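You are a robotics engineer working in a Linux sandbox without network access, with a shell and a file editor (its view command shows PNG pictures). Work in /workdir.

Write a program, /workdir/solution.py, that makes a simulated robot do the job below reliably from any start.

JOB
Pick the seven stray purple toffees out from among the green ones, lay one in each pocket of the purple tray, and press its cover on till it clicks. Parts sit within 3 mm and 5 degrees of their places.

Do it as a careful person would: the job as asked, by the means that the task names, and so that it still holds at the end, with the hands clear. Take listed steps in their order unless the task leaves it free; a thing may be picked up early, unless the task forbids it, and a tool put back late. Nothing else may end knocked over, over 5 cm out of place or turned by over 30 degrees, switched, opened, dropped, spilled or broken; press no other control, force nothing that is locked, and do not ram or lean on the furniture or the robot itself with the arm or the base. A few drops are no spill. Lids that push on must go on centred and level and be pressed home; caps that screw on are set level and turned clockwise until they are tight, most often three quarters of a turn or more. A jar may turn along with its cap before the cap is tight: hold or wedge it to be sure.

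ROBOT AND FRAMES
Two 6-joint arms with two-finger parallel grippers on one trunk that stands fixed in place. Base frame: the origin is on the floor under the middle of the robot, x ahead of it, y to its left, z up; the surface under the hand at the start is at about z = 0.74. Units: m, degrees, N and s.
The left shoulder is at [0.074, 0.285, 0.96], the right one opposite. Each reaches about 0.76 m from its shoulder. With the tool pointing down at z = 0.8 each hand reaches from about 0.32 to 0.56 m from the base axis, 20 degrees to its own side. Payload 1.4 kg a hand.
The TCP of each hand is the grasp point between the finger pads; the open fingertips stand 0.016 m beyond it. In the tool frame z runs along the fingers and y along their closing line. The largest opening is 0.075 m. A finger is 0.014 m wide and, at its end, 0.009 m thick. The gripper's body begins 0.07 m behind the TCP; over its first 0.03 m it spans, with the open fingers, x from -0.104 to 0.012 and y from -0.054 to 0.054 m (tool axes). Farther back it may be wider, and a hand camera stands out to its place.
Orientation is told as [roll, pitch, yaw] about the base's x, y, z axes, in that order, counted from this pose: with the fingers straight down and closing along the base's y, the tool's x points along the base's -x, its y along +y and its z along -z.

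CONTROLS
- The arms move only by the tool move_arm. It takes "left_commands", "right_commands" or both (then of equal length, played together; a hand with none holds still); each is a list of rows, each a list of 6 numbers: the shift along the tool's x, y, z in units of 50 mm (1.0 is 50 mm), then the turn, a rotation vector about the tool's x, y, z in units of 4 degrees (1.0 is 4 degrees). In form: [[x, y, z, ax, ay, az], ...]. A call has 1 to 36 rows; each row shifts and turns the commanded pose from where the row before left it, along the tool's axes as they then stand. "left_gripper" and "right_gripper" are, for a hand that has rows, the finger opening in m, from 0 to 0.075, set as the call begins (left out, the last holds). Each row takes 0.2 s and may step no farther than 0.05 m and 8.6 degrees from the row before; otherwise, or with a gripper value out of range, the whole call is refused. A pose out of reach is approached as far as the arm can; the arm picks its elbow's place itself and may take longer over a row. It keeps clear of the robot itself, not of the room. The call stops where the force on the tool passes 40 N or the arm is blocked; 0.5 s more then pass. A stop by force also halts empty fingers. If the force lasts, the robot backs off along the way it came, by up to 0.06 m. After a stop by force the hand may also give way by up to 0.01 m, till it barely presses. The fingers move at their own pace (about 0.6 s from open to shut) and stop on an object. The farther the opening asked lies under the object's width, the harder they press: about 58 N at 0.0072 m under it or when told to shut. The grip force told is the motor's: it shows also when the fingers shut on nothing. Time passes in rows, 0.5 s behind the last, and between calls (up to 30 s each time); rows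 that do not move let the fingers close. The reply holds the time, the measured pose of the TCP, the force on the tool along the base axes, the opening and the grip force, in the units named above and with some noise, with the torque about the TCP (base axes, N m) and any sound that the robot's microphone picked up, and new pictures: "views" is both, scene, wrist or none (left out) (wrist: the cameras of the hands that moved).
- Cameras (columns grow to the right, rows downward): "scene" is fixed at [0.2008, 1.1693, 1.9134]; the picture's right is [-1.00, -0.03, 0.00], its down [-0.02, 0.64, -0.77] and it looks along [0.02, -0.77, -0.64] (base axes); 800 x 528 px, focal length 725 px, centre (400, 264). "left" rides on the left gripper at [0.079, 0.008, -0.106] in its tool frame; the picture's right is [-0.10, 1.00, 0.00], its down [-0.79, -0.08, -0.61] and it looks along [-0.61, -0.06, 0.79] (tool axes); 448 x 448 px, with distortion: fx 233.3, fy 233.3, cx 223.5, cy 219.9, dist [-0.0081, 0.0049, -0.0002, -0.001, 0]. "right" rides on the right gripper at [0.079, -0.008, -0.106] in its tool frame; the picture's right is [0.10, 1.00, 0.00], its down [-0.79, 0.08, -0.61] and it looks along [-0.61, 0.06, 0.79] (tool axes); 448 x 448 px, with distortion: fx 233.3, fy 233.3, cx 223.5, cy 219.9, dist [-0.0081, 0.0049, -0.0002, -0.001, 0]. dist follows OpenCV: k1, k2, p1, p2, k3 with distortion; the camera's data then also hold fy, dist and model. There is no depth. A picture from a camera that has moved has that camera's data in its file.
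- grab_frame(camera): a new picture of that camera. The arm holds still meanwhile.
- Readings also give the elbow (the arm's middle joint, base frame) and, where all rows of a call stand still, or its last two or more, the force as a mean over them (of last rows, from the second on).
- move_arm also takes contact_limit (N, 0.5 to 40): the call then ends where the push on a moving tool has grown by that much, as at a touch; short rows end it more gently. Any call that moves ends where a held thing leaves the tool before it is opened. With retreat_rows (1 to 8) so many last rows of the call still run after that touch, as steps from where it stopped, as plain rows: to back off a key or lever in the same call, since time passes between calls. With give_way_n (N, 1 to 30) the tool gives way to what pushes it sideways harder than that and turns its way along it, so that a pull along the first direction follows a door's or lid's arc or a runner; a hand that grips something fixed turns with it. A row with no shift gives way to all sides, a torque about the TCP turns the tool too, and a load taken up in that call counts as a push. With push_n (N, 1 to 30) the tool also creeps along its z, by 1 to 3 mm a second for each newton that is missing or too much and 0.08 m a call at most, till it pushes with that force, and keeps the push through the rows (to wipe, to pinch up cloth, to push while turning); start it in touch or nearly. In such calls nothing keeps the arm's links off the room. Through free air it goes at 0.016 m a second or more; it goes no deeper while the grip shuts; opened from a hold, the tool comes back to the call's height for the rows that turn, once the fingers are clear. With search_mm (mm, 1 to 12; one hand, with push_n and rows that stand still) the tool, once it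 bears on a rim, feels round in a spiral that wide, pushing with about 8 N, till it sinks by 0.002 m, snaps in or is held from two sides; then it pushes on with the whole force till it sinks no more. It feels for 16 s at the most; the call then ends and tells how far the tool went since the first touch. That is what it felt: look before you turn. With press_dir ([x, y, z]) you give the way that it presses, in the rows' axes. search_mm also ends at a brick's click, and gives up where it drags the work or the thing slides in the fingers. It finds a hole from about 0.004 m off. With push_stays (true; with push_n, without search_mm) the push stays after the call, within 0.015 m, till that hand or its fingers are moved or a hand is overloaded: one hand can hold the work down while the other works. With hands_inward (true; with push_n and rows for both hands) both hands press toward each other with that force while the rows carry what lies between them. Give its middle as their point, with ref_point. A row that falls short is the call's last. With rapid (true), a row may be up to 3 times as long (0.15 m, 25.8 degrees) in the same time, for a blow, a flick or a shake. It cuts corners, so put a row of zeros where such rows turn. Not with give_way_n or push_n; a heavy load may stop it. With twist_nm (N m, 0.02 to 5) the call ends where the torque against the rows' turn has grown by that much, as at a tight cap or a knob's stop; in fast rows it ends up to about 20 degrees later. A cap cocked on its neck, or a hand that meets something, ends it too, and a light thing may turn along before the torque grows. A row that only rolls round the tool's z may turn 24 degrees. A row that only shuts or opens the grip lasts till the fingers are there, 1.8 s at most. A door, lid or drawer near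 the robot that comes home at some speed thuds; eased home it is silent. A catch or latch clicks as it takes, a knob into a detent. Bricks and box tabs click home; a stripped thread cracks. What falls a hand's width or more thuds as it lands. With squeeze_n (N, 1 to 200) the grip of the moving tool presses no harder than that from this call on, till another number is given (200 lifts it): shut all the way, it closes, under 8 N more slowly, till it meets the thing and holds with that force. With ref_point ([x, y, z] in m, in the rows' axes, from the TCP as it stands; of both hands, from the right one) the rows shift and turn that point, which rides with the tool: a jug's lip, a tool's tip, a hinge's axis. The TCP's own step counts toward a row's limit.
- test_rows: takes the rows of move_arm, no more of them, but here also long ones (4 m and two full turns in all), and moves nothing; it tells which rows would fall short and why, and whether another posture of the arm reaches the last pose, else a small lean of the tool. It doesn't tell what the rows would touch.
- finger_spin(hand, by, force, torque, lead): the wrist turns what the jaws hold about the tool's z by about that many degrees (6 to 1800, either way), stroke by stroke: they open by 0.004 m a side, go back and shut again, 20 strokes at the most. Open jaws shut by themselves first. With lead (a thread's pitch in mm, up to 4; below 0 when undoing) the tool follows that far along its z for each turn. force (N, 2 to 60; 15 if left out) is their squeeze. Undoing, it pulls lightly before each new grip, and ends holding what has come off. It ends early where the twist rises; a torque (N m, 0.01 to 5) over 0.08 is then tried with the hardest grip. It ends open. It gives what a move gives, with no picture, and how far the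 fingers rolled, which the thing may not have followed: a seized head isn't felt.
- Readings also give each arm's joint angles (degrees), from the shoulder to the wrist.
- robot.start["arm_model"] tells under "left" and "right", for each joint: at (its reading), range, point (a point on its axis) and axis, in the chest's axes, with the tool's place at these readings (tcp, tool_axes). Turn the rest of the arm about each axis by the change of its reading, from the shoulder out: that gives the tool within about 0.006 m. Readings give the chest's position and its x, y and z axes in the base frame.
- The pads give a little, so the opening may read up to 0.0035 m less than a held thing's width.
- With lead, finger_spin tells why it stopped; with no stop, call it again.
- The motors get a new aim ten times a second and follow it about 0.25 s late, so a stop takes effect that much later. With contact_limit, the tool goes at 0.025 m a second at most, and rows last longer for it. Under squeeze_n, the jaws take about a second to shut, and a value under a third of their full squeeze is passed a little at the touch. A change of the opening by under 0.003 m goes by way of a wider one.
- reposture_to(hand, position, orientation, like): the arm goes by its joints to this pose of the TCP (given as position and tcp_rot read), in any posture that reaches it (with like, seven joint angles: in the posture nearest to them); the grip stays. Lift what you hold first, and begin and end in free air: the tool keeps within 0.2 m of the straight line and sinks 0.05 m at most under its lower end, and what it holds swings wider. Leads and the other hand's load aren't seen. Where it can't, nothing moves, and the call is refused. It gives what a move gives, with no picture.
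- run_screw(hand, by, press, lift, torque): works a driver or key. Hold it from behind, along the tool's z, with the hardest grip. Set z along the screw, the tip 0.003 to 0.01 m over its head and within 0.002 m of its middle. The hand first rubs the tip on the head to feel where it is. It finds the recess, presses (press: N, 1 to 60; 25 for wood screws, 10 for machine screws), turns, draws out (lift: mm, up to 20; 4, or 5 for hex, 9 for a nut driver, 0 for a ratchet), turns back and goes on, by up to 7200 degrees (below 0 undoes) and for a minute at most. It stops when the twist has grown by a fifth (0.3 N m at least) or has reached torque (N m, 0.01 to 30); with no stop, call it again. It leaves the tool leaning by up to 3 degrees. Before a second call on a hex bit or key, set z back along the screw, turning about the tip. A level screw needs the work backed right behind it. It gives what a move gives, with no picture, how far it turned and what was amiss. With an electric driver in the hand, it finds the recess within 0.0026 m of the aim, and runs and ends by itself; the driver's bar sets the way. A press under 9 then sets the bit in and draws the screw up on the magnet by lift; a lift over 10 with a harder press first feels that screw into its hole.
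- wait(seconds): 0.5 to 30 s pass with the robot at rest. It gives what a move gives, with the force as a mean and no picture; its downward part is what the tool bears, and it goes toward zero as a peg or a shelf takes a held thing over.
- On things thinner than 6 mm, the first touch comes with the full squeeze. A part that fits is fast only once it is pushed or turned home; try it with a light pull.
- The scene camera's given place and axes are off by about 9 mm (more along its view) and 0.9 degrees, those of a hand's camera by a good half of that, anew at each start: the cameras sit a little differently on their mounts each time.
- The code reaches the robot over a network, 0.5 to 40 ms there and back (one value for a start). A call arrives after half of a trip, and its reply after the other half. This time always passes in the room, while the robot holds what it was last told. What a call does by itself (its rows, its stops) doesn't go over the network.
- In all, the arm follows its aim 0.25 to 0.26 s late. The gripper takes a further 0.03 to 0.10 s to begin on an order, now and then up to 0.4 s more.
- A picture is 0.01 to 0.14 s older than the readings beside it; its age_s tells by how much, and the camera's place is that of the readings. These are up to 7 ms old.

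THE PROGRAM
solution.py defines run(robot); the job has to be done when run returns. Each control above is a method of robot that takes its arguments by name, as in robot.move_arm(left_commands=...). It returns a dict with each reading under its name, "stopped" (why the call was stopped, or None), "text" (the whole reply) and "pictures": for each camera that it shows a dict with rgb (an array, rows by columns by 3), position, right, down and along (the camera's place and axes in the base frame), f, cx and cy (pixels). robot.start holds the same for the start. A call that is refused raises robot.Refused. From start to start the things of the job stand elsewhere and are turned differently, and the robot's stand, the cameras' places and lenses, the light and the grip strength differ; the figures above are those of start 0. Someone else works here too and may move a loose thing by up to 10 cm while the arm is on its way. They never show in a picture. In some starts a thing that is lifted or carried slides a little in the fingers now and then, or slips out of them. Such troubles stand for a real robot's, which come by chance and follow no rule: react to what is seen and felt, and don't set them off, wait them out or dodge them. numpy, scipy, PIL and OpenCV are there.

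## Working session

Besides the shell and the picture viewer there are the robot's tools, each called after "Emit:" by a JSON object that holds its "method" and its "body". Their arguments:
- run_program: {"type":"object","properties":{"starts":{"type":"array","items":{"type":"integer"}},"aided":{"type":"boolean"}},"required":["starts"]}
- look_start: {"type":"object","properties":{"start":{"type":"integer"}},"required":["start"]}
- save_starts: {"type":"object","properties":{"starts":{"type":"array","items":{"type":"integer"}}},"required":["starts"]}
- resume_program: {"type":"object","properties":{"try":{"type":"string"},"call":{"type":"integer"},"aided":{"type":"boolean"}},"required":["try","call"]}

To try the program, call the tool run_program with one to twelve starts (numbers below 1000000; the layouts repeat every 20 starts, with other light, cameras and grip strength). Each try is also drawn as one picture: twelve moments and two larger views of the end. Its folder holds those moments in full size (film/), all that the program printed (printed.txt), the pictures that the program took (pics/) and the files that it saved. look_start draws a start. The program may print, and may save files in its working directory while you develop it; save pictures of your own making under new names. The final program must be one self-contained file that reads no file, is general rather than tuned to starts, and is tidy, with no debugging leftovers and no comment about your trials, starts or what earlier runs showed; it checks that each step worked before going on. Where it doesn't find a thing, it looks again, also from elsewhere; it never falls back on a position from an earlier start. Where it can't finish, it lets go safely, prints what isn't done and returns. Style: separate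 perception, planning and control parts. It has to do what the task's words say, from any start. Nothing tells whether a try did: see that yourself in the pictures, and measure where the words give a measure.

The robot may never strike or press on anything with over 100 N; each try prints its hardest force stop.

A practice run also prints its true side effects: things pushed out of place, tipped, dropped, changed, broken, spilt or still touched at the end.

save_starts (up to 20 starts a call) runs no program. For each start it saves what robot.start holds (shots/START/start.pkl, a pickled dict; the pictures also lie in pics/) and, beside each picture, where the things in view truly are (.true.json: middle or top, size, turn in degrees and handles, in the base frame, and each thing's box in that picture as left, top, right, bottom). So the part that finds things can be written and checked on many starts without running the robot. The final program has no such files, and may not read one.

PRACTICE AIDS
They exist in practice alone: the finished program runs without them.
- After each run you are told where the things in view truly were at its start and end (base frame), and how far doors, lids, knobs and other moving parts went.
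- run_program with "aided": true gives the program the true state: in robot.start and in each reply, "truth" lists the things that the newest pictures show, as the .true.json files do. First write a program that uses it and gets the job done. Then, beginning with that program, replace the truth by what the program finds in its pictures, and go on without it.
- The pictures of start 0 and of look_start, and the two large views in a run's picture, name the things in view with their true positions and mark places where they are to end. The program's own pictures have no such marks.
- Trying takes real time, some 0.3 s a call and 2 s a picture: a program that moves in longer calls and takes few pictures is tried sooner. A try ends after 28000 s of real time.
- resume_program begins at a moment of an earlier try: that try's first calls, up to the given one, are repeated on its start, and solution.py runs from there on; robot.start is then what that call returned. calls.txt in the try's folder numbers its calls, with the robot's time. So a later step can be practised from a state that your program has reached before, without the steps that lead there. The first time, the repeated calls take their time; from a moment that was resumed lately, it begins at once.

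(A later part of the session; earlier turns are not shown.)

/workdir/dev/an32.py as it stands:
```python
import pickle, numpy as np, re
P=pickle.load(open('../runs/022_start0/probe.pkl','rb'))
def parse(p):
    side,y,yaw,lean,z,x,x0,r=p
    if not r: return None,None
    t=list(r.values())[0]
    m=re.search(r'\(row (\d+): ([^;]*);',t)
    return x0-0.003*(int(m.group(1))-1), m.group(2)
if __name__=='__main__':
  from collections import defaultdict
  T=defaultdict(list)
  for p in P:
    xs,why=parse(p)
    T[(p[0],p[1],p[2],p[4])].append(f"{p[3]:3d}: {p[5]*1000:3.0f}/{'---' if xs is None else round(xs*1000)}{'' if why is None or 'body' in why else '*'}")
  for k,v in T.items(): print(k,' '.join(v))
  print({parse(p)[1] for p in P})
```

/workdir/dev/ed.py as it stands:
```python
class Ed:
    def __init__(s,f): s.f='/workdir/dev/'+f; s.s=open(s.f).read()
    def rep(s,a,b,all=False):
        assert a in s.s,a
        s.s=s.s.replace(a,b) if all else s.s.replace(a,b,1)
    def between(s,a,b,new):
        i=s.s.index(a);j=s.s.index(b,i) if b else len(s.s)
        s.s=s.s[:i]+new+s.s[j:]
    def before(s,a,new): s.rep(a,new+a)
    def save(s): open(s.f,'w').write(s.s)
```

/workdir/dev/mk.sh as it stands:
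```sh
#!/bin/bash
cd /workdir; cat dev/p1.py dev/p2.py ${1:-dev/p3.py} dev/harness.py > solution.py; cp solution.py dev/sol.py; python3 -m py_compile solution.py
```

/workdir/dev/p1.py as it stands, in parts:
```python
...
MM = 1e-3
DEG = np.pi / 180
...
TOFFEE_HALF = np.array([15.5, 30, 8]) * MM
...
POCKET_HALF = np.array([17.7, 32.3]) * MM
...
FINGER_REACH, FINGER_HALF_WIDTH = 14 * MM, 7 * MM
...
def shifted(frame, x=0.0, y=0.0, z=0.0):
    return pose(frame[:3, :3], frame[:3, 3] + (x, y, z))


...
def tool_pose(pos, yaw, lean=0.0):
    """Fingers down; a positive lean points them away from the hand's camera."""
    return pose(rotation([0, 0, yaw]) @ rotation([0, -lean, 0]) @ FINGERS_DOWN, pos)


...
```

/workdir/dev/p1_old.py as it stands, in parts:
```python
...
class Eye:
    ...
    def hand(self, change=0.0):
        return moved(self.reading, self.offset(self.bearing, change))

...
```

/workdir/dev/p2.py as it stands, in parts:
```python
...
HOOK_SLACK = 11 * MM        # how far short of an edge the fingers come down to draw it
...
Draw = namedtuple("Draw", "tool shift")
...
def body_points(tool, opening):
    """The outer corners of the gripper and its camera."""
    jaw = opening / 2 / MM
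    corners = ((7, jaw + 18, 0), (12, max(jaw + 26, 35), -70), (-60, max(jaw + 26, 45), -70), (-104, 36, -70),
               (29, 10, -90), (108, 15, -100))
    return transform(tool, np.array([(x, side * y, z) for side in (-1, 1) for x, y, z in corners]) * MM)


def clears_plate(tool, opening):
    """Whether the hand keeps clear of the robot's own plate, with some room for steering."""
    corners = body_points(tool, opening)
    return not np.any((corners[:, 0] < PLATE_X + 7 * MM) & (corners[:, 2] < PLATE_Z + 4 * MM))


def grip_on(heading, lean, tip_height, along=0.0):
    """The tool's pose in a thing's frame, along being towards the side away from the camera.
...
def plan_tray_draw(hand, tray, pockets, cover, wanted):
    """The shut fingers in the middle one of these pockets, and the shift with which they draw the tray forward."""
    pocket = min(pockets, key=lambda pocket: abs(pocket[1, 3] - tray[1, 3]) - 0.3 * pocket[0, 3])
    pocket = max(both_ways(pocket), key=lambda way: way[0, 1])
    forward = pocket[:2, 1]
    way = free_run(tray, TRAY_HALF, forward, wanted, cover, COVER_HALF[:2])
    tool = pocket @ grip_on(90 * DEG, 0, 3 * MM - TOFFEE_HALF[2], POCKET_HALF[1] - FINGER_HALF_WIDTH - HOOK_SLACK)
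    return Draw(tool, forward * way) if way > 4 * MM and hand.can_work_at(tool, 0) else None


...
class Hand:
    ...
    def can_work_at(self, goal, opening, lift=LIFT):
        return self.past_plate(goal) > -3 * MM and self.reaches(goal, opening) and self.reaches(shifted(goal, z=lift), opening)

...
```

```bash
cd /workdir/dev && pkill -f sim20.py; python3 - <<'EOF'
from ed import Ed
e=Ed('p2.py')
e.rep('(29, 10, -90), (108, 15, -100))','(29, 10, -90), (88, 15, -100), (95, 15, -112), (101, 15, -124))')
e.rep('''    tool = pocket @ grip_on(90 * DEG, 0, 3 * MM - TOFFEE_HALF[2], POCKET_HALF[1] - FINGER_HALF_WIDTH - HOOK_SLACK)
    return Draw(tool, forward * way) if way > 4 * MM and hand.can_work_at(tool, 0) else None
''','''    for lean in (0, -5, -10):
        tool = pocket @ grip_on(90 * DEG, lean * DEG, 3 * MM - TOFFEE_HALF[2], POCKET_HALF[1] - FINGER_HALF_WIDTH - HOOK_SLACK)
        if way > 4 * MM and hand.can_work_at(tool, 0):
            return Draw(tool, forward * way)
    return None
''')
e.save()
EOF
./mk.sh; cat > an38.py <<'EOF'
from off import *
from an32 import P,parse
m=[]
for p in P:
    xs,_=parse(p)
    if xs is None or (p[4]>.8 and -.35<p[1]<-.2): continue
    tool=tool_pose((0.4,p[1],p[4]),p[2]*DEG,p[3]*DEG)
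    x=next((x for x in np.arange(0.4,0.1,-0.001) if not clears_plate(shifted(tool,x-0.4),0.04)),0.17)
    m.append((round((x-xs-0.003)/MM),p[:5]))
m.sort(); print(m[:25]); print(np.percentile([a for a,_ in m],[10,50,90]))
EOF
python3 an38.py; (timeout 500 python3 sim20.py 10 12 13 14 15 > /tmp/sa.txt 2>&1 & timeout 500 python3 sim20.py 16 17 18 19 > /tmp/sb.txt 2>&1; wait); cat /tmp/sa.txt /tmp/sb.txt | cut -c1-260
```

```text
[(-9, ('right', -0.42, -20, 24, 0.83)), (-6, ('left', 0.17, -20, 24, 0.83)), (-6, ('right', -0.42, 0, 24, 0.83)), (-6, ('right', -0.42, 20, 24, 0.83)), (-6, ('right', -0.1, -20, 24, 0.83)), (-6, ('right', -0.1, 0, 24, 0.83)), (-6, ('right', -0.1, 20, 24, 0.83)), (-6, ('right', 0.05, -20, 24, 0.83)), (-6, ('right', 0.05, 20, 24, 0.83)), (-3, ('left', -0.08, -20, 24, 0.83)), (-3, ('left', -0.08, 0, 24, 0.83)), (-3, ('left', -0.08, 20, 24, 0.83)), (-3, ('left', 0.05, -20, 24, 0.83)), (-3, ('left', 0.05, 0, 24, 0.83)), (-3, ('left', 0.05, 20, 24, 0.83)), (-3, ('left', 0.17, 0, 24, 0.83)), (-3, ('left', 0.17, 20, 24, 0.83)), (-3, ('right', -0.42, -50, 24, 0.83)), (-3, ('right', -0.1, 50, 24, 0.83)), (-3, ('right', 0.05, 0, 24, 0.83)), (-3, ('right', 0.05, 50, 24, 0.83)), (0, ('left', -0.08, -90, -15, 0.765)), (0, ('left', -0.08, -50, 24, 0.83)), (0, ('left', 0.05, -90, -15, 0.765)), (0, ('left', 0.05, -50, 24, 0.83))]
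[ 0.  9. 20.]
10 tray+37->226 G7(l-15 t-9 w42) E13(l-10 t9 w36) F14(l8 t-5 w42) D9(l8 t0 w42) B14(l-0 t9 w38) C>L9(l-10 t0 w42) C4(l-15 t0 w38) A>L8(l-10 t0 w42) A4(l-15 t0 w38) | cover (-8, 0.034) 
12 G8(l-15 t-9 w42) E13(l-10 t14 w38) D8(l8 t0 w42) B9(l-5 t9 w38) F15(l8 t-5 w42) A22(l24 t0 w42) C>L12(l-10 t0 w42) C4(l-10 t0 w38) | cover (-8, 0.034) 
13 tray+37->232 bin 188 r+37 G8(l-10 t-14 w42) E13(l-10 t9 w36) D8(l8 t0 w42) F12(l-5 t-5 w38) B8(l-5 t9 w38) C19(l24 t0 w42) A17(l24 t0 w42) | cover (-8, 0.034) 
14 tray+16->235 G7(l-10 t-14 w42) E13(l-10 t9 w36) D8(l8 t0 w42) F10(l-5 t-5 w38) B6(l-10 t5 w38) A7(l16 t0 w42) C18(l24 t0 w42) | cover (-8, 0.034) 
15 G7(l-10 t-14 w42) E12(l-10 t9 w36) D10(l8 t0 w42) F15(l8 t-5 w42) B15(l8 t14 w42) C>L11(l-10 t0 w42) C3(l-5 t5 w42) A>L10(l-10 t0 w42) A3(l-5 t5 w42) | cover (-8, 0.034) 
16 tray+19->221 bin 217 r+18 G8(l-15 t-9 w42) E13(l-15 t9 w36) D9(l8 t0 w42) F16(l8 t-5 w38) B11(l-10 t9 w38) C>L12(l-10 t0 w42) C5(l-15 t0 w38) A>L5(l-5 t0 w42) A2(l-5 t0 w42) | cover (-8, 0.034) 
17 tray+20->219 bin 205 r+30 G10(l-15 t-9 w42) E13(l-15 t14 w38) D9(l8 t0 w42) F16(l8 t-5 w38) B13(l-5 t9 w38) C>L19(l-10 t0 w42) C9(l-15 t0 w38) A>L21(l-10 t0 w42) A10(l-15 t0 w38) | cover (-8, 0.034) 
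18 tray+18->235 G7(l-15 t-9 w42) E12(l-10 t14 w38) D8(l8 t0 w42) F15(l8 t-5 w42) B17(l8 t14 w42) C>L14(l-10 t0 w42) C5(l-5 t5 w42) A>L12(l-10 t0 w42) A5(l-10 t-9 w42) | cover (-8, 0.034) 
19 tray+30->234 G8(l-15 t-14 w42) E13(l-10 t9 w36) F14(l8 t-5 w38) D9(l8 t0 w42) B22(l16 t14 w42) C>L10(l-10 t0 w42) C4(l-5 t5 w42) A>L9(l-10 t0 w42) A4(l-5 t5 w42) | cover (-8, 0.034) 
```

Emit:
{"method": "run_program", "body": {"starts": [12,18,24,26,35,36,23,2,33,30,37,27]}}

```text
start 12: the program ran to its end; ended at 834 s after 611 calls; force stops 0; side effects: none; picture: runs/023_start12/film.png
truly, at the start (base frame, m): tasting tray middle [0.283, -0.283, 0.747], turned -97.0 degrees; purple toffee middle [0.233, 0.146, 0.752], turned 170.0 degrees; purple toffee middle [0.224, 0.0, 0.752], turned 166.0 degrees; purple toffee middle [0.328, 0.184, 0.752], turned -13.0 degrees; purple toffee middle [0.31, 0.085, 0.752], turned 132.0 degrees; purple toffee middle [0.31, -0.053, 0.752], turned -85.0 degrees; purple toffee middle [0.394, 0.137, 0.752], turned 7.0 degrees; purple toffee middle [0.407, 0.023, 0.752], turned -179.0 degrees; tray cover middle [0.576, -0.266, 0.765], turned 177.0 degrees; green toffee middle [0.245, 0.045, 0.752], turned -108.0 degrees; green toffee middle [0.233, 0.095, 0.752], turned 75.0 degrees; green toffee middle [0.328, 0.035, 0.752], turned 91.0 degrees; low sweet bin middle [0.319, 0.064, 0.765], turned -92.0 degrees; green toffee middle [0.308, 0.137, 0.752], turned -98.0 degrees; green toffee middle [0.315, 0.0, 0.752], turned -89.0 degrees; green toffee middle [0.396, -0.074, 0.752], turned -96.0 degrees
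truly, at the end (base frame, m): tasting tray middle [0.283, -0.283, 0.747], turned -97.0 degrees; purple toffee middle [0.325, -0.243, 0.754], turned 83.0 degrees; purple toffee middle [0.244, -0.302, 0.754], turned 83.0 degrees; purple toffee middle [0.257, -0.212, 0.754], turned 83.0 degrees; purple toffee middle [0.313, -0.332, 0.754], turned 83.0 degrees; purple toffee middle [0.252, -0.256, 0.754], turned -97.0 degrees; purple toffee middle [0.239, -0.345, 0.754], turned -97.0 degrees; purple toffee middle [0.317, -0.289, 0.754], turned 83.0 degrees; tray cover middle [0.283, -0.283, 0.771], turned -97.0 degrees; lollipop sign middle [0.385, 0.34, 0.807], turned -90.0 degrees; stand post middle [0.293, 0.305, 0.795], turned -90.0 degrees; parts holder middle [0.338, 0.34, 0.75], turned -90.0 degrees; green toffee middle [0.398, -0.074, 0.752], turned -96.0 degrees; green toffee middle [0.233, -0.064, 0.752], turned 97.0 degrees; green toffee middle [0.405, -0.034, 0.752], turned 96.0 degrees; green toffee middle [0.253, 0.201, 0.752], turned -91.0 degrees
Done.

start 18: the program ran to its end; ended at 826 s after 613 calls; force stops 0; side effects: none; picture: runs/023_start18/film.png
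truly, at the start (base frame, m): tasting tray middle [0.261, -0.305, 0.747], turned -97.0 degrees; purple toffee middle [0.284, 0.156, 0.752], turned 169.0 degrees; purple toffee middle [0.272, 0.009, 0.752], turned 165.0 degrees; purple toffee middle [0.379, 0.191, 0.752], turned -14.0 degrees; purple toffee middle [0.36, 0.093, 0.752], turned 131.0 degrees; purple toffee middle [0.357, -0.045, 0.752], turned -86.0 degrees; purple toffee middle [0.444, 0.143, 0.752], turned 6.0 degrees; purple toffee middle [0.455, 0.03, 0.752], turned -180.0 degrees; tray cover middle [0.505, -0.257, 0.765], turned -12.0 degrees; green toffee middle [0.294, 0.054, 0.752], turned -109.0 degrees; green toffee middle [0.282, 0.105, 0.752], turned 74.0 degrees; green toffee middle [0.277, -0.054, 0.752], turned 96.0 degrees; green toffee middle [0.363, 0.008, 0.752], turned -90.0 degrees; green toffee middle [0.376, 0.043, 0.752], turned 90.0 degrees; low sweet bin middle [0.368, 0.072, 0.765], turned -93.0 degrees; green toffee middle [0.358, 0.145, 0.752], turned -99.0 degrees
truly, at the end (base frame, m): tasting tray middle [0.273, -0.306, 0.747], turned -97.0 degrees; purple toffee middle [0.313, -0.265, 0.754], turned 83.0 degrees; purple toffee middle [0.244, -0.236, 0.754], turned 83.0 degrees; purple toffee middle [0.233, -0.323, 0.754], turned -97.0 degrees; purple toffee middle [0.304, -0.354, 0.754], turned 83.0 degrees; purple toffee middle [0.31, -0.309, 0.754], turned -99.0 degrees; purple toffee middle [0.229, -0.368, 0.754], turned -97.0 degrees; purple toffee middle [0.24, -0.279, 0.754], turned 82.0 degrees; tray cover middle [0.273, -0.306, 0.771], turned 83.0 degrees; stand post middle [0.293, 0.375, 0.795], turned -90.0 degrees; lollipop sign middle [0.385, 0.34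, 0.807], turned -90.0 degrees; stand post middle [0.293, 0.305, 0.795], turned -90.0 degrees; parts holder middle [0.338, 0.34, 0.75], turned -90.0 degrees; green toffee middle [0.277, -0.054, 0.752], turned 96.0 degrees; green toffee middle [0.442, -0.067, 0.752], turned -97.0 degrees; green toffee middle [0.301, 0.21, 0.752], turned -92.0 degrees
Done.

start 24: the program ran to its end; ended at 841 s after 636 calls; force stops 0; side effects: none; picture: runs/023_start24/film.png
truly, at the start (base frame, m): tasting tray middle [0.242, -0.272, 0.747], turned -97.0 degrees; purple toffee middle [0.236, 0.135, 0.752], turned 172.0 degrees; purple toffee middle [0.23, -0.012, 0.752], turned 168.0 degrees; purple toffee middle [0.331, 0.174, 0.752], turned -11.0 degrees; purple toffee middle [0.315, 0.075, 0.752], turned 134.0 degrees; purple toffee middle [0.318, -0.063, 0.752], turned -83.0 degrees; purple toffee middle [0.397, 0.129, 0.752], turned 9.0 degrees; purple toffee middle [0.413, 0.016, 0.752], turned -177.0 degrees; tray cover middle [0.501, -0.298, 0.765], turned -143.0 degrees; green toffee middle [0.251, 0.034, 0.752], turned -106.0 degrees; green toffee middle [0.322, -0.01, 0.752], turned -87.0 degrees; green toffee middle [0.334, 0.026, 0.752], turned 93.0 degrees; green toffee middle [0.237, 0.084, 0.752], turned 77.0 degrees; low sweet bin middle [0.324, 0.054, 0.765], turned -90.0 degrees; green toffee middle [0.238, -0.075, 0.752], turned 99.0 degrees; green toffee middle [0.311, 0.127, 0.752], turned -96.0 degrees
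truly, at the end (base frame, m): tasting tray middle [0.28, -0.276, 0.747], turned -96.0 degrees; purple toffee middle [0.317, -0.28, 0.754], turned 83.0 degrees; purple toffee middle [0.252, -0.206, 0.754], turned 83.0 degrees; purple toffee middle [0.237, -0.339, 0.754], turned 84.0 degrees; purple toffee middle [0.31, -0.325, 0.754], turned 84.0 degrees; purple toffee middle [0.321, -0.234, 0.754], turned -97.0 degrees; purple toffee middle [0.242, -0.294, 0.754], turned 83.0 degrees; purple toffee middle [0.247, -0.249, 0.754], turned 85.0 degrees; tray cover middle [0.28, -0.276, 0.771], turned -97.0 degrees; stand post middle [0.293, 0.375, 0.795], turned -90.0 degrees; lollipop sign middle [0.385, 0.34, 0.807], turned -90.0 degrees; stand post middle [0.293, 0.305, 0.795], turned -90.0 degrees; parts holder middle [0.338, 0.34, 0.75], turned -90.0 degrees; green toffee middle [0.404, -0.081, 0.752], turned -94.0 degrees; green toffee middle [0.238, -0.075, 0.752], turned 99.0 degrees; stand base middle [0.318, 0.565, 0.753], turned -90.0 degrees
Done.

start 26: the program ran to its end; ended at 769 s after 573 calls; force stops 0; side effects: none; picture: runs/023_start26/film.png
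truly, at the start (base frame, m): tasting tray middle [0.239, -0.283, 0.747], turned -95.0 degrees; purple toffee middle [0.318, 0.151, 0.752], turned 163.0 degrees; purple toffee middle [0.289, 0.007, 0.752], turned 159.0 degrees; purple toffee middle [0.417, 0.176, 0.752], turned -20.0 degrees; purple toffee middle [0.386, 0.08, 0.752], turned 125.0 degrees; purple toffee middle [0.368, -0.057, 0.752], turned -92.0 degrees; purple toffee middle [0.476, 0.12, 0.752], turned 0.0 degrees; purple toffee middle [0.473, 0.006, 0.752], turned 174.0 degrees; tray cover middle [0.464, -0.334, 0.765], turned 172.0 degrees; stand post middle [0.293, 0.375, 0.795], turned -90.0 degrees; lollipop sign middle [0.385, 0.34, 0.807], turned -90.0 degrees; stand post middle [0.293, 0.305, 0.795], turned -90.0 degrees; parts holder middle [0.338, 0.34, 0.75], turned -90.0 degrees; stand base middle [0.318, 0.565, 0.753], turned -90.0 degrees; green toffee middle [0.342, 0.203, 0.752], turned -98.0 degrees; stand shelf middle [0.193, 0.565, 0.749], turned -90.0 degrees
truly, at the end (base frame, m): tasting tray middle [0.276, -0.286, 0.747], turned -95.0 degrees; purple toffee middle [0.315, -0.244, 0.754], turned 86.0 degrees; purple toffee middle [0.244, -0.217, 0.754], turned 83.0 degrees; purple toffee middle [0.239, -0.306, 0.754], turned 86.0 degrees; purple toffee middle [0.31, -0.333, 0.754], turned 86.0 degrees; purple toffee middle [0.233, -0.348, 0.754], turned -94.0 degrees; purple toffee middle [0.241, -0.259, 0.754], turned 86.0 degrees; purple toffee middle [0.313, -0.288, 0.754], turned 84.0 degrees; tray cover middle [0.276, -0.286, 0.771], turned -95.0 degrees; stand post middle [0.293, 0.375, 0.795], turned -90.0 degrees; lollipop sign middle [0.385, 0.34, 0.807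], turned -90.0 degrees; stand post middle [0.293, 0.305, 0.795], turned -90.0 degrees; parts holder middle [0.338, 0.34, 0.75], turned -90.0 degrees; green toffee middle [0.287, -0.056, 0.752], turned 90.0 degrees; green toffee middle [0.45, -0.088, 0.752], turned -103.0 degrees; stand base middle [0.318, 0.565, 0.753], turned -90.0 degrees
Done.

start 35: the program ran to its end; ended at 771 s after 577 calls; force stops 0; side effects: none; picture: runs/023_start35/film.png
truly, at the start (base frame, m): tasting tray middle [0.287, -0.291, 0.747], turned -88.0 degrees; purple toffee middle [0.254, 0.125, 0.752], turned 176.0 degrees; purple toffee middle [0.258, -0.022, 0.752], turned 172.0 degrees; purple toffee middle [0.345, 0.171, 0.752], turned -7.0 degrees; purple toffee middle [0.336, 0.072, 0.752], turned 138.0 degrees; purple toffee middle [0.349, -0.066, 0.752], turned -79.0 degrees; purple toffee middle [0.415, 0.131, 0.752], turned 13.0 degrees; purple toffee middle [0.438, 0.019, 0.752], turned -173.0 degrees; tray cover middle [0.551, -0.258, 0.765], turned -154.0 degrees; green toffee middle [0.275, 0.026, 0.752], turned -102.0 degrees; green toffee middle [0.258, 0.075, 0.752], turned 81.0 degrees; low sweet bin middle [0.347, 0.051, 0.765], turned -86.0 degrees; green toffee middle [0.358, 0.024, 0.752], turned 97.0 degrees; green toffee middle [0.329, 0.123, 0.752], turned -92.0 degrees; green toffee middle [0.349, -0.013, 0.752], turned -83.0 degrees; green toffee middle [0.27, -0.084, 0.752], turned 103.0 degrees
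truly, at the end (base frame, m): tasting tray middle [0.286, -0.291, 0.747], turned -88.0 degrees; purple toffee middle [0.252, -0.315, 0.754], turned 93.0 degrees; purple toffee middle [0.248, -0.227, 0.754], turned 95.0 degrees; purple toffee middle [0.324, -0.292, 0.754], turned 92.0 degrees; purple toffee middle [0.32, -0.246, 0.754], turned 93.0 degrees; purple toffee middle [0.252, -0.36, 0.754], turned -88.0 degrees; purple toffee middle [0.326, -0.333, 0.754], turned 90.0 degrees; purple toffee middle [0.248, -0.269, 0.754], turned -88.0 degrees; tray cover middle [0.286, -0.291, 0.771], turned 92.0 degrees; stand post middle [0.293, 0.305, 0.795], turned -90.0 degrees; lollipop sign middle [0.385, 0.34, 0.807], turned -90.0 degrees; parts holder middle [0.338, 0.34, 0.75], turned -90.0 degrees; green toffee middle [0.271, -0.084, 0.752], turned 103.0 degrees; green toffee middle [0.437, -0.078, 0.752], turned -90.0 degrees; green toffee middle [0.349, -0.013, 0.752], turned -83.0 degrees; green toffee middle [0.439, -0.038, 0.752], turned 102.0 degrees
Done.

start 36: the program ran to its end; ended at 815 s after 603 calls; force stops 0; side effects: none; picture: runs/023_start36/film.png
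truly, at the start (base frame, m): tasting tray middle [0.24, -0.27, 0.747], turned -88.0 degrees; purple toffee middle [0.217, 0.1, 0.752], turned 175.0 degrees; purple toffee middle [0.22, -0.047, 0.752], turned 171.0 degrees; purple toffee middle [0.309, 0.145, 0.752], turned -8.0 degrees; purple toffee middle [0.299, 0.045, 0.752], turned 137.0 degrees; purple toffee middle [0.31, -0.092, 0.752], turned -80.0 degrees; purple toffee middle [0.378, 0.103, 0.752], turned 12.0 degrees; purple toffee middle [0.4, -0.009, 0.752], turned -174.0 degrees; tray cover middle [0.443, -0.309, 0.765], turned -98.0 degrees; green toffee middle [0.237, 0.0, 0.752], turned -103.0 degrees; green toffee middle [0.311, -0.039, 0.752], turned -84.0 degrees; green toffee middle [0.321, -0.003, 0.752], turned 96.0 degrees; low sweet bin middle [0.309, 0.025, 0.765], turned -87.0 degrees; green toffee middle [0.221, 0.049, 0.752], turned 80.0 degrees; green toffee middle [0.231, -0.11, 0.752], turned 102.0 degrees; green toffee middle [0.292, 0.097, 0.752], turned -93.0 degrees
truly, at the end (base frame, m): tasting tray middle [0.256, -0.269, 0.747], turned -88.0 degrees; purple toffee middle [0.294, -0.311, 0.754], turned 92.0 degrees; purple toffee middle [0.292, -0.224, 0.754], turned 92.0 degrees; purple toffee middle [0.222, -0.293, 0.754], turned 93.0 degrees; purple toffee middle [0.293, -0.266, 0.754], turned 92.0 degrees; purple toffee middle [0.219, -0.205, 0.754], turned -86.0 degrees; purple toffee middle [0.219, -0.249, 0.754], turned 94.0 degrees; purple toffee middle [0.221, -0.336, 0.754], turned -86.0 degrees; tray cover middle [0.256, -0.269, 0.771], turned -88.0 degrees; stand post middle [0.293, 0.375, 0.795], turned -90.0 degrees; green toffee middle [0.249, -0.109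, 0.752], turned 103.0 degrees; lollipop sign middle [0.385, 0.34, 0.807], turned -90.0 degrees; green toffee middle [0.415, -0.103, 0.752], turned -90.0 degrees; parts holder middle [0.338, 0.34, 0.75], turned -90.0 degrees; green toffee middle [0.328, -0.037, 0.752], turned -83.0 degrees; green toffee middle [0.418, -0.062, 0.752], turned 102.0 degrees
Done.

start 23: the program ran to its end; ended at 631 s after 454 calls; force stops 0; side effects: none; picture: runs/023_start23/film.png
truly, at the start (base frame, m): tasting tray middle [0.241, -0.348, 0.747], turned -88.0 degrees; purple toffee middle [0.252, 0.051, 0.752], turned 175.0 degrees; purple toffee middle [0.255, -0.096, 0.752], turned 171.0 degrees; purple toffee middle [0.344, 0.096, 0.752], turned -8.0 degrees; purple toffee middle [0.334, -0.003, 0.752], turned 137.0 degrees; purple toffee middle [0.346, -0.141, 0.752], turned -80.0 degrees; purple toffee middle [0.413, 0.055, 0.752], turned 12.0 degrees; purple toffee middle [0.435, -0.057, 0.752], turned -174.0 degrees; tray cover middle [0.511, -0.36, 0.765], turned 128.0 degrees; stand post middle [0.293, 0.275, 0.795], turned -90.0 degrees; lollipop sign middle [0.385, 0.24, 0.807], turned -90.0 degrees; stand post middle [0.293, 0.205, 0.795], turned -90.0 degrees; stand base middle [0.318, 0.465, 0.753], turned -90.0 degrees; parts holder middle [0.338, 0.24, 0.75], turned -90.0 degrees; stand shelf middle [0.193, 0.465, 0.749], turned -90.0 degrees; green toffee middle [0.267, -0.158, 0.752], turned 102.0 degrees
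truly, at the end (base frame, m): tasting tray middle [0.268, -0.348, 0.747], turned -89.0 degrees; purple toffee middle [0.305, -0.39, 0.754], turned 92.0 degrees; purple toffee middle [0.233, -0.371, 0.754], turned 91.0 degrees; purple toffee middle [0.234, -0.413, 0.754], turned 92.0 degrees; purple toffee middle [0.304, -0.347, 0.754], turned 90.0 degrees; purple toffee middle [0.232, -0.326, 0.754], turned 93.0 degrees; purple toffee middle [0.304, -0.302, 0.754], turned -89.0 degrees; purple toffee middle [0.231, -0.283, 0.754], turned 90.0 degrees; tray cover middle [0.268, -0.348, 0.771], turned 91.0 degrees; green toffee middle [0.266, -0.158, 0.752], turned 102.0 degrees; lollipop sign middle [0.385, 0.24, 0.807], turned -90.0 degrees; stand post middle [0.293, 0.205, 0.795], turned -90.0 degrees; green toffee middle [0.432, -0.154, 0.752], turned -91.0 degrees; parts holder middle [0.338, 0.24, 0.75], turned -90.0 degrees; green toffee middle [0.346, -0.088, 0.752], turned -84.0 degrees; green toffee middle [0.435, -0.114, 0.752], turned 101.0 degrees
Done.

start 2: the program ran to its end; ended at 891 s after 659 calls; force stops 0; side effects: none; picture: runs/023_start2/film.png
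truly, at the start (base frame, m): tasting tray middle [0.268, -0.294, 0.747], turned -89.0 degrees; purple toffee middle [0.244, 0.125, 0.752], turned 176.0 degrees; purple toffee middle [0.25, -0.022, 0.752], turned 172.0 degrees; purple toffee middle [0.335, 0.171, 0.752], turned -7.0 degrees; purple toffee middle [0.327, 0.072, 0.752], turned 138.0 degrees; purple toffee middle [0.341, -0.066, 0.752], turned -79.0 degrees; purple toffee middle [0.405, 0.131, 0.752], turned 13.0 degrees; purple toffee middle [0.429, 0.02, 0.752], turned -173.0 degrees; tray cover middle [0.507, -0.297, 0.765], turned 129.0 degrees; stand post middle [0.293, 0.375, 0.795], turned -90.0 degrees; lollipop sign middle [0.385, 0.34, 0.807], turned -90.0 degrees; stand post middle [0.293, 0.305, 0.795], turned -90.0 degrees; parts holder middle [0.338, 0.34, 0.75], turned -90.0 degrees; stand base middle [0.318, 0.565, 0.753], turned -90.0 degrees; green toffee middle [0.255, 0.181, 0.752], turned -85.0 degrees; stand shelf middle [0.193, 0.565, 0.749], turned -90.0 degrees
truly, at the end (base frame, m): tasting tray middle [0.268, -0.294, 0.747], turned -90.0 degrees; purple toffee middle [0.303, -0.249, 0.754], turned 91.0 degrees; purple toffee middle [0.231, -0.227, 0.754], turned 91.0 degrees; purple toffee middle [0.232, -0.316, 0.754], turned -88.0 degrees; purple toffee middle [0.304, -0.338, 0.754], turned 90.0 degrees; purple toffee middle [0.232, -0.272, 0.754], turned -92.0 degrees; purple toffee middle [0.232, -0.358, 0.754], turned -89.0 degrees; purple toffee middle [0.305, -0.295, 0.754], turned 90.0 degrees; tray cover middle [0.268, -0.294, 0.771], turned 90.0 degrees; lollipop sign middle [0.385, 0.34, 0.807], turned -90.0 degrees; stand post middle [0.293, 0.305, 0.795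], turned -90.0 degrees; parts holder middle [0.338, 0.34, 0.75], turned -90.0 degrees; green toffee middle [0.263, -0.085, 0.752], turned 103.0 degrees; green toffee middle [0.428, -0.077, 0.752], turned -90.0 degrees; green toffee middle [0.34, -0.013, 0.752], turned -83.0 degrees; green toffee middle [0.431, -0.037, 0.752], turned 102.0 degrees
Done.

start 33: the program ran to its end; ended at 731 s after 546 calls; force stops 0; side effects: none; picture: runs/023_start33/film.png
truly, at the start (base frame, m): tasting tray middle [0.246, -0.289, 0.747], turned -77.0 degrees; purple toffee middle [0.188, 0.124, 0.752], turned 177.0 degrees; purple toffee middle [0.195, -0.023, 0.752], turned 173.0 degrees; purple toffee middle [0.278, 0.172, 0.752], turned -6.0 degrees; purple toffee middle [0.272, 0.072, 0.752], turned 139.0 degrees; purple toffee middle [0.287, -0.065, 0.752], turned -78.0 degrees; purple toffee middle [0.349, 0.133, 0.752], turned 14.0 degrees; purple toffee middle [0.374, 0.021, 0.752], turned -172.0 degrees; tray cover middle [0.506, -0.282, 0.765], turned -42.0 degrees; green toffee middle [0.286, -0.012, 0.752], turned -82.0 degrees; green toffee middle [0.295, 0.025, 0.752], turned 98.0 degrees; low sweet bin middle [0.282, 0.052, 0.765], turned -85.0 degrees; green toffee middle [0.211, 0.025, 0.752], turned -101.0 degrees; green toffee middle [0.349, 0.079, 0.752], turned -72.0 degrees; green toffee middle [0.193, 0.073, 0.752], turned 82.0 degrees; green toffee middle [0.376, -0.036, 0.752], turned 103.0 degrees
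truly, at the end (base frame, m): tasting tray middle [0.292, -0.278, 0.747], turned -78.0 degrees; purple toffee middle [0.271, -0.351, 0.754], turned 102.0 degrees; purple toffee middle [0.253, -0.266, 0.754], turned 102.0 degrees; purple toffee middle [0.335, -0.316, 0.754], turned -78.0 degrees; purple toffee middle [0.262, -0.305, 0.754], turned 104.0 degrees; purple toffee middle [0.326, -0.27, 0.754], turned -79.0 degrees; purple toffee middle [0.243, -0.221, 0.754], turned 103.0 degrees; purple toffee middle [0.317, -0.227, 0.754], turned 102.0 degrees; tray cover middle [0.292, -0.278, 0.771], turned -78.0 degrees; stand post middle [0.293, 0.375, 0.795], turned -90.0 degrees; lollipop sign middle [0.385, 0.34, 0.807], turned -90.0 degrees; stand post middle [0.293, 0.305, 0.795], turned -90.0 degrees; parts holder middle [0.338, 0.34, 0.75], turned -90.0 degrees; green toffee middle [0.242, -0.081, 0.752], turned 103.0 degrees; green toffee middle [0.408, -0.073, 0.752], turned -90.0 degrees; green toffee middle [0.41, -0.033, 0.752], turned 102.0 degrees
Done.

start 30: the program ran to its end; ended at 660 s after 486 calls; force stops 0; side effects: none; picture: runs/023_start30/film.png
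truly, at the start (base frame, m): tasting tray middle [0.23, -0.278, 0.747], turned -94.0 degrees; purple toffee middle [0.248, 0.109, 0.752], turned 178.0 degrees; purple toffee middle [0.259, -0.037, 0.752], turned 174.0 degrees; purple toffee middle [0.338, 0.159, 0.752], turned -5.0 degrees; purple toffee middle [0.333, 0.059, 0.752], turned 140.0 degrees; purple toffee middle [0.351, -0.078, 0.752], turned -77.0 degrees; purple toffee middle [0.409, 0.121, 0.752], turned 15.0 degrees; purple toffee middle [0.437, 0.01, 0.752], turned -171.0 degrees; tray cover middle [0.527, -0.282, 0.765], turned 6.0 degrees; green toffee middle [0.274, 0.011, 0.752], turned -100.0 degrees; green toffee middle [0.255, 0.059, 0.752], turned 83.0 degrees; green toffee middle [0.357, 0.012, 0.752], turned 99.0 degrees; green toffee middle [0.349, -0.025, 0.752], turned -81.0 degrees; low sweet bin middle [0.344, 0.039, 0.765], turned -84.0 degrees; green toffee middle [0.324, 0.11, 0.752], turned -90.0 degrees; green toffee middle [0.273, -0.099, 0.752], turned 105.0 degrees
truly, at the end (base frame, m): tasting tray middle [0.267, -0.279, 0.747], turned -94.0 degrees; purple toffee middle [0.3, -0.324, 0.754], turned 85.0 degrees; purple toffee middle [0.236, -0.211, 0.754], turned 87.0 degrees; purple toffee middle [0.304, -0.237, 0.754], turned 86.0 degrees; purple toffee middle [0.304, -0.283, 0.754], turned 87.0 degrees; purple toffee middle [0.229, -0.299, 0.754], turned -95.0 degrees; purple toffee middle [0.225, -0.344, 0.754], turned 88.0 degrees; purple toffee middle [0.234, -0.255, 0.754], turned -97.0 degrees; tray cover middle [0.267, -0.279, 0.771], turned -94.0 degrees; stand post middle [0.293, 0.375, 0.795], turned -90.0 degrees; lollipop sign middle [0.385, 0.34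, 0.807], turned -90.0 degrees; stand post middle [0.293, 0.305, 0.795], turned -90.0 degrees; green toffee middle [0.274, -0.099, 0.752], turned 105.0 degrees; parts holder middle [0.338, 0.34, 0.75], turned -90.0 degrees; stand base middle [0.318, 0.565, 0.753], turned -90.0 degrees; green toffee middle [0.44, -0.087, 0.752], turned -88.0 degrees
Done.

start 37: the program ran to its end; ended at 1140 s after 831 calls; force stops 0; side effects: none; picture: runs/023_start37/film.png
truly, at the start (base frame, m): tasting tray middle [0.236, -0.256, 0.747], turned -91.0 degrees; purple toffee middle [0.205, 0.114, 0.752], turned 175.0 degrees; purple toffee middle [0.208, -0.033, 0.752], turned 171.0 degrees; purple toffee middle [0.296, 0.159, 0.752], turned -8.0 degrees; purple toffee middle [0.287, 0.059, 0.752], turned 137.0 degrees; purple toffee middle [0.298, -0.079, 0.752], turned -80.0 degrees; purple toffee middle [0.366, 0.117, 0.752], turned 12.0 degrees; purple toffee middle [0.388, 0.006, 0.752], turned -174.0 degrees; tray cover middle [0.459, -0.303, 0.765], turned -114.0 degrees; green toffee middle [0.298, -0.025, 0.752], turned -84.0 degrees; green toffee middle [0.308, 0.011, 0.752], turned 96.0 degrees; green toffee middle [0.225, 0.014, 0.752], turned -103.0 degrees; low sweet bin middle [0.297, 0.039, 0.765], turned -87.0 degrees; green toffee middle [0.208, 0.063, 0.752], turned 80.0 degrees; green toffee middle [0.219, -0.096, 0.752], turned 102.0 degrees; green toffee middle [0.364, 0.064, 0.752], turned -74.0 degrees
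truly, at the end (base frame, m): tasting tray middle [0.26, -0.257, 0.747], turned -91.0 degrees; purple toffee middle [0.223, -0.278, 0.754], turned -89.0 degrees; purple toffee middle [0.294, -0.303, 0.754], turned 88.0 degrees; purple toffee middle [0.224, -0.323, 0.754], turned -94.0 degrees; purple toffee middle [0.296, -0.257, 0.754], turned 88.0 degrees; purple toffee middle [0.225, -0.19, 0.754], turned 89.0 degrees; purple toffee middle [0.224, -0.235, 0.754], turned -92.0 degrees; purple toffee middle [0.297, -0.215, 0.754], turned 88.0 degrees; tray cover middle [0.26, -0.257, 0.771], turned -92.0 degrees; green toffee middle [0.243, -0.095, 0.752], turned 102.0 degrees; green toffee middle [0.409, -0.092, 0.752], turned -91.0 degrees; parts holder middle [0.338, 0.34, 0.75], turned -90.0 degrees; green toffee middle [0.323, -0.025, 0.752], turned -84.0 degrees; green toffee middle [0.412, -0.052, 0.752], turned 101.0 degrees; green toffee middle [0.333, 0.012, 0.752], turned 96.0 degrees; green toffee middle [0.25, 0.014, 0.752], turned -104.0 degrees
Trying again: the load slipped out
Trying again: the cover didn't click
Done.

start 27: the program ran to its end; ended at 593 s after 436 calls; force stops 0; side effects: none; picture: runs/023_start27/film.png
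truly, at the start (base frame, m): tasting tray middle [0.335, -0.53, 0.747], turned -64.0 degrees; purple toffee middle [0.24, -0.134, 0.752], turned 172.0 degrees; purple toffee middle [0.235, -0.281, 0.752], turned 168.0 degrees; purple toffee middle [0.334, -0.094, 0.752], turned -11.0 degrees; purple toffee middle [0.319, -0.193, 0.752], turned 134.0 degrees; purple toffee middle [0.322, -0.331, 0.752], turned -83.0 degrees; purple toffee middle [0.401, -0.139, 0.752], turned 9.0 degrees; purple toffee middle [0.417, -0.252, 0.752], turned -177.0 degrees; tray cover middle [0.602, -0.401, 0.765], turned -100.0 degrees; stand post middle [0.343, 0.055, 0.795], turned -90.0 degrees; green toffee middle [0.255, -0.079, 0.752], turned -89.0 degrees; stand post middle [0.343, 0.125, 0.795], turned -90.0 degrees; lollipop sign middle [0.435, 0.09, 0.807], turned -90.0 degrees; green toffee middle [0.242, -0.344, 0.752], turned 99.0 degrees; green toffee middle [0.315, -0.141, 0.752], turned -96.0 degrees; parts holder middle [0.388, 0.09, 0.75], turned -90.0 degrees
truly, at the end (base frame, m): tasting tray middle [0.336, -0.531, 0.747], turned -63.0 degrees; purple toffee middle [0.295, -0.529, 0.754], turned 117.0 degrees; purple toffee middle [0.273, -0.488, 0.754], turned 117.0 degrees; purple toffee middle [0.387, -0.555, 0.754], turned -64.0 degrees; purple toffee middle [0.334, -0.606, 0.754], turned 117.0 degrees; purple toffee middle [0.314, -0.568, 0.754], turned -63.0 degrees; purple toffee middle [0.369, -0.513, 0.754], turned 116.0 degrees; purple toffee middle [0.347, -0.474, 0.754], turned 117.0 degrees; tray cover middle [0.336, -0.531, 0.771], turned -63.0 degrees; orange lollipop middle [0.271, 0.5, 0.788], turned 137.0 degrees; brown lollipop middle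 [0.334, 0.497, 0.788], turned -129.0 degrees; green lollipop middle [0.401, 0.496, 0.788], turned -35.0 degrees; green toffee middle [0.379, -0.362, 0.752], turned -99.0 degrees; stand shelf middle [0.243, 0.315, 0.749], turned -90.0 degrees; stand base middle [0.368, 0.315, 0.753], turned -90.0 degrees; purple lollipop middle [0.465, 0.499, 0.788], turned 59.0 degrees
Done.
```

```bash
cd /workdir/dev; cat > ends.py <<'EOF'
import sys,numpy as np
P=np.array([(44.2*(i-1.5),-36.1) for i in range(4)]+[(44.2*(i-1),36.1) for i in range(3)])
for line in sys.stdin:
    if not line.strip(): continue
    s,rest=line.split(':'); v=np.array(rest.replace(';',' ').split(),float).reshape(-1,3); t,f=v[0],v[1:8]
    best=None
    for dy in (0,):
        a=np.radians(t[2]+dy); R=np.array([[np.cos(a),np.sin(a)],[-np.sin(a),np.cos(a)]]); q=(f[:,:2]-t[:2])@R.T
        d=q[:,None]-P[None]; k=np.linalg.norm(d,axis=2).argmin(1); o=d[np.arange(7),k]
    turn=(f[:,2]-t[2]+90)%180-90
    print(s,'ok' if len(set(k))==7 else 'DOUBLE','max',np.linalg.norm(o,axis=1).max().round(1),'turn',np.abs(turn).max(),' '.join(f"{k[i]}:({o[i,0]:.1f},{o[i,1]:.1f})" for i in np.argsort(k)))
EOF
python3 ends.py <<'EOF'
12: 283 -283 -97; 325 -243 83; 244 -302 83; 257 -212 83; 313 -332 83; 252 -256 -97; 239 -345 -97; 317 -289 83
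18: 273 -306 -97; 313 -265 83; 244 -236 83; 233 -323 -97; 304 -354 83; 310 -309 -99; 229 -368 -97; 240 -279 82
24: 280 -276 -96; 317 -280 83; 252 -206 83; 237 -339 84; 310 -325 84; 321 -234 -97; 242 -294 83; 247 -249 85
26: 276 -286 -95; 315 -244 86; 244 -217 83; 239 -306 86; 310 -333 86; 233 -348 -94; 241 -259 86; 313 -288 84
35: 286 -291 -88; 252 -315 93; 248 -227 95; 324 -292 92; 320 -246 93; 252 -360 -88; 326 -333 90; 248 -269 -88
36: 256 -269 -88; 294 -311 92; 292 -224 92; 222 -293 93; 293 -266 92; 219 -205 -86; 219 -249 94; 221 -336 -86
23: 268 -348 -89; 305 -390 92; 233 -371 91; 234 -413 92; 304 -347 90; 232 -326 93; 304 -302 -89; 231 -283 90
2: 268 -294 -90; 303 -249 91; 231 -227 91; 232 -316 -88; 304 -338 90; 232 -272 -92; 232 -358 -89; 305 -295 90
33: 292 -278 -78; 271 -351 102; 253 -266 102; 335 -316 -78; 262 -305 104; 326 -270 -79; 243 -221 103; 317 -227 102
30: 267 -279 -94; 300 -324 85; 236 -211 87; 304 -237 86; 304 -283 87; 229 -299 -95; 225 -344 88; 234 -255 -97
37: 260 -257 -91; 223 -278 -89; 294 -303 88; 224 -323 -94; 296 -257 88; 225 -190 89; 224 -235 -92; 297 -215 88
27: 336 -531 -63; 295 -529 117; 273 -488 117; 387 -555 -64; 334 -606 117; 314 -568 -63; 369 -513 116; 347 -474 117
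EOF
for r in ../runs/023_*; do echo $r $(grep -c CENTRE $r/trace.txt) $(grep OFFSET $r/trace.txt | tail -7 | sed -E 's/.*OFFSET //; s/ +/ /g' | tr '\n' ' '); done
```

```text
12 ok max 2.4 turn 0.0 0:(-1.0,1.6) 1:(-0.9,2.0) 2:(1.5,-0.3) 3:(0.6,-0.0) 4:(-0.6,0.7) 5:(1.8,-1.6) 6:(0.8,-0.4)
18 ok max 2.0 turn 2.0 0:(0.4,-1.2) 1:(-0.7,0.1) 2:(-0.4,-1.5) 3:(0.6,-0.0) 4:(-1.4,-1.4) 5:(-1.5,1.0) 6:(-0.3,0.5)
24 ok max 1.9 turn 1.0 0:(-0.4,0.9) 1:(-1.3,0.5) 2:(-0.2,0.2) 3:(0.8,-0.1) 4:(-1.9,0.3) 5:(0.1,1.1) 6:(1.4,-1.1)
26 ok max 2.1 turn 2.0 0:(0.4,-1.8) 1:(-1.7,-1.1) 2:(1.0,1.0) 3:(-0.8,-1.3) 4:(-1.0,-0.9) 5:(-1.2,0.9) 6:(-0.3,1.9)
35 ok max 3.0 turn 3.0 0:(1.0,0.4) 1:(-1.2,-1.1) 2:(0.7,1.3) 3:(1.5,-0.3) 4:(0.4,-0.6) 5:(2.3,1.8) 6:(-0.8,2.4)
36 ok max 2.0 turn 2.0 0:(1.0,1.4) 1:(0.8,-0.2) 2:(0.7,1.3) 3:(-0.6,-1.2) 4:(0.5,1.4) 5:(-1.7,1.0) 6:(-0.9,0.4)
23 ok max 2.1 turn 2.0 0:(0.7,0.2) 1:(-0.5,0.5) 2:(0.3,0.7) 3:(-1.9,1.0) 4:(-1.2,0.7) 5:(-0.4,-0.1) 6:(-1.6,0.2)
2 ok max 2.3 turn 2.0 0:(-0.7,-0.9) 1:(0.1,0.1) 2:(-0.1,0.1) 3:(-2.3,0.1) 4:(-0.8,-1.1) 5:(1.0,0.9) 6:(-0.2,-0.1)
33 ok max 2.7 turn 2.0 0:(0.4,0.0) 1:(2.3,0.4) 2:(-1.9,1.1) 3:(0.7,0.4) 4:(-0.5,-1.0) 5:(-0.8,-1.2) 6:(1.9,-1.9)
30 ok max 2.1 turn 3.0 0:(0.6,0.4) 1:(0.5,1.5) 2:(0.5,-0.4) 3:(1.5,-1.3) 4:(-0.3,-2.1) 5:(1.4,1.1) 6:(-1.6,-0.0)
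37 ok max 1.8 turn 3.0 0:(-0.1,-0.1) 1:(0.7,-0.3) 2:(-0.5,-0.5) 3:(0.3,1.3) 4:(1.6,0.2) 5:(-0.6,-0.1) 6:(1.2,-1.3)
27 ok max 1.8 turn 1.0 0:(-0.6,-0.5) 1:(1.7,0.5) 2:(0.9,-0.3) 3:(-0.4,0.3) 4:(-1.6,-0.4) 5:(-1.1,1.5) 6:(0.3,-1.6)
../runs/023_start12 1 0 [-0.5 0.75 0. ] 1 [-0.25 1.26 1.5 ] 2 [ 1.51 -0.77 0.75] 3 [1.25 0.76 0.75] 4 [-0.5 0.25 0.75] 5 [ 1.76 -1.01 0.75] 6 [0.25 0.25 0.75]
../runs/023_start18 2 0 [-0. -0.25 -0. ] 1 [-0.75 1.01 -2.25] 2 [-0.5 -1.25 -0. ] 3 [ 0.69 -0.23 -0.75] 4 [-1.01 -0.25 -0. ] 5 [-0.51 1.25 -2.25] 6 [ 0.01 1.01 -0. ]
../runs/023_start2 4 0 [-0.77 0.19 0.75] 1 [-0.26 0. -1.5 ] 2 [ 0.02 -0.47 2.25] 3 [-1.75 -0.75 -0. ] 4 [-0.26 -0.51 0.75] 5 [1.23 1.09 0.75] 6 [0.25 0.25 0.75]
../runs/023_start23 1 0 [ 0.75 1.51 -1.5 ] 1 [-0. 0.75 1.5 ] 2 [0.24 0.77 0. ] 3 [-1.25 0.5 1.5 ] 4 [0. 1.25 0. ] 5 [ 0.25 0.76 -1.5 ] 6 [-0.76 0.25 -0. ]
../runs/023_start24 3 0 [-0.5 -0.25 0. ] 1 [-1.02 0.22 1.5 ] 2 [-0.25 0.26 -0.75] 3 [1.5 0. 0.75] 4 [-1.49 0.23 0. ] 5 [-0.01 0.76 0.75] 6 [ 1.51 -0.97 1.5 ]
../runs/023_start26 2 0 [ 0.26 -1. -0.75] 1 [-1.25 -0.74 2.25] 2 [1.5 1.5 2.25] 3 [-0.42 -1.24 0.75] 4 [-0.5 0.25 1.5 ] 5 [-0.69 1.2 0. ] 6 [0. 1.75 1.5 ]
../runs/023_start27 4 0 [-0.07 -0.84 0. ] 1 [ 1.77 -0.21 1.5 ] 2 [ 1.25 -0.94 0. ] 3 [0.5 0.77 1.5 ] 4 [-1.49 -0.24 0.75] 5 [-1.26 1.76 0.75] 6 [ 0.04 -0.87 0. ]
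../runs/023_start30 4 0 [-0.24 0.47 1.5 ] 1 [-0.01 0.99 -2.25] 2 [ 0.5 -0.5 -0.75] 3 [ 1.26 -1.24 3. ] 4 [-1.13 -1.66 1.5 ] 5 [1. 1.29 2.25] 6 [-1.51 0.55 0. ]
../runs/023_start33 0 0 [-0.25 0.49 0.75] 1 [ 1.53 0.46 -0.75] 2 [-1.74 0.8 0.75] 3 [ 0.75 0.25 -0.75] 4 [-0.53 -0.96 0. ] 5 [-1.01 -0.25 -0.75] 6 [ 1.56 -1.01 0.75]
../runs/023_start35 5 0 [-0.02 0.46 2.25] 1 [-1.74 -1.22 0.75] 2 [0.07 0.7 0.75] 3 [ 0.83 -0.79 0. ] 4 [-0.02 -0.77 0.75] 5 [ 1.5 1.02 -0.75] 6 [-0.76 1.51 -1.5 ]
../runs/023_start36 0 0 [1. 1.26 3. ] 1 [ 0. -0.75 3. ] 2 [0.75 1. 1.5 ] 3 [ 0.01 -1.49 2.25] 4 [0.25 1.5 0. ] 5 [-1.51 1. 0.75] 6 [-1. 0.75 0. ]
../runs/023_start37 3 0 [-0.65 -0.74 1.5 ] 1 [ 0.51 -1.27 0. ] 2 [-0.53 -1.01 3. ] 3 [-0.01 1.25 -3. ] 4 [ 0.5 -0.5 0.75] 5 [-1.24 0.44 0. ] 6 [ 0.49 -0.99 0. ]
```

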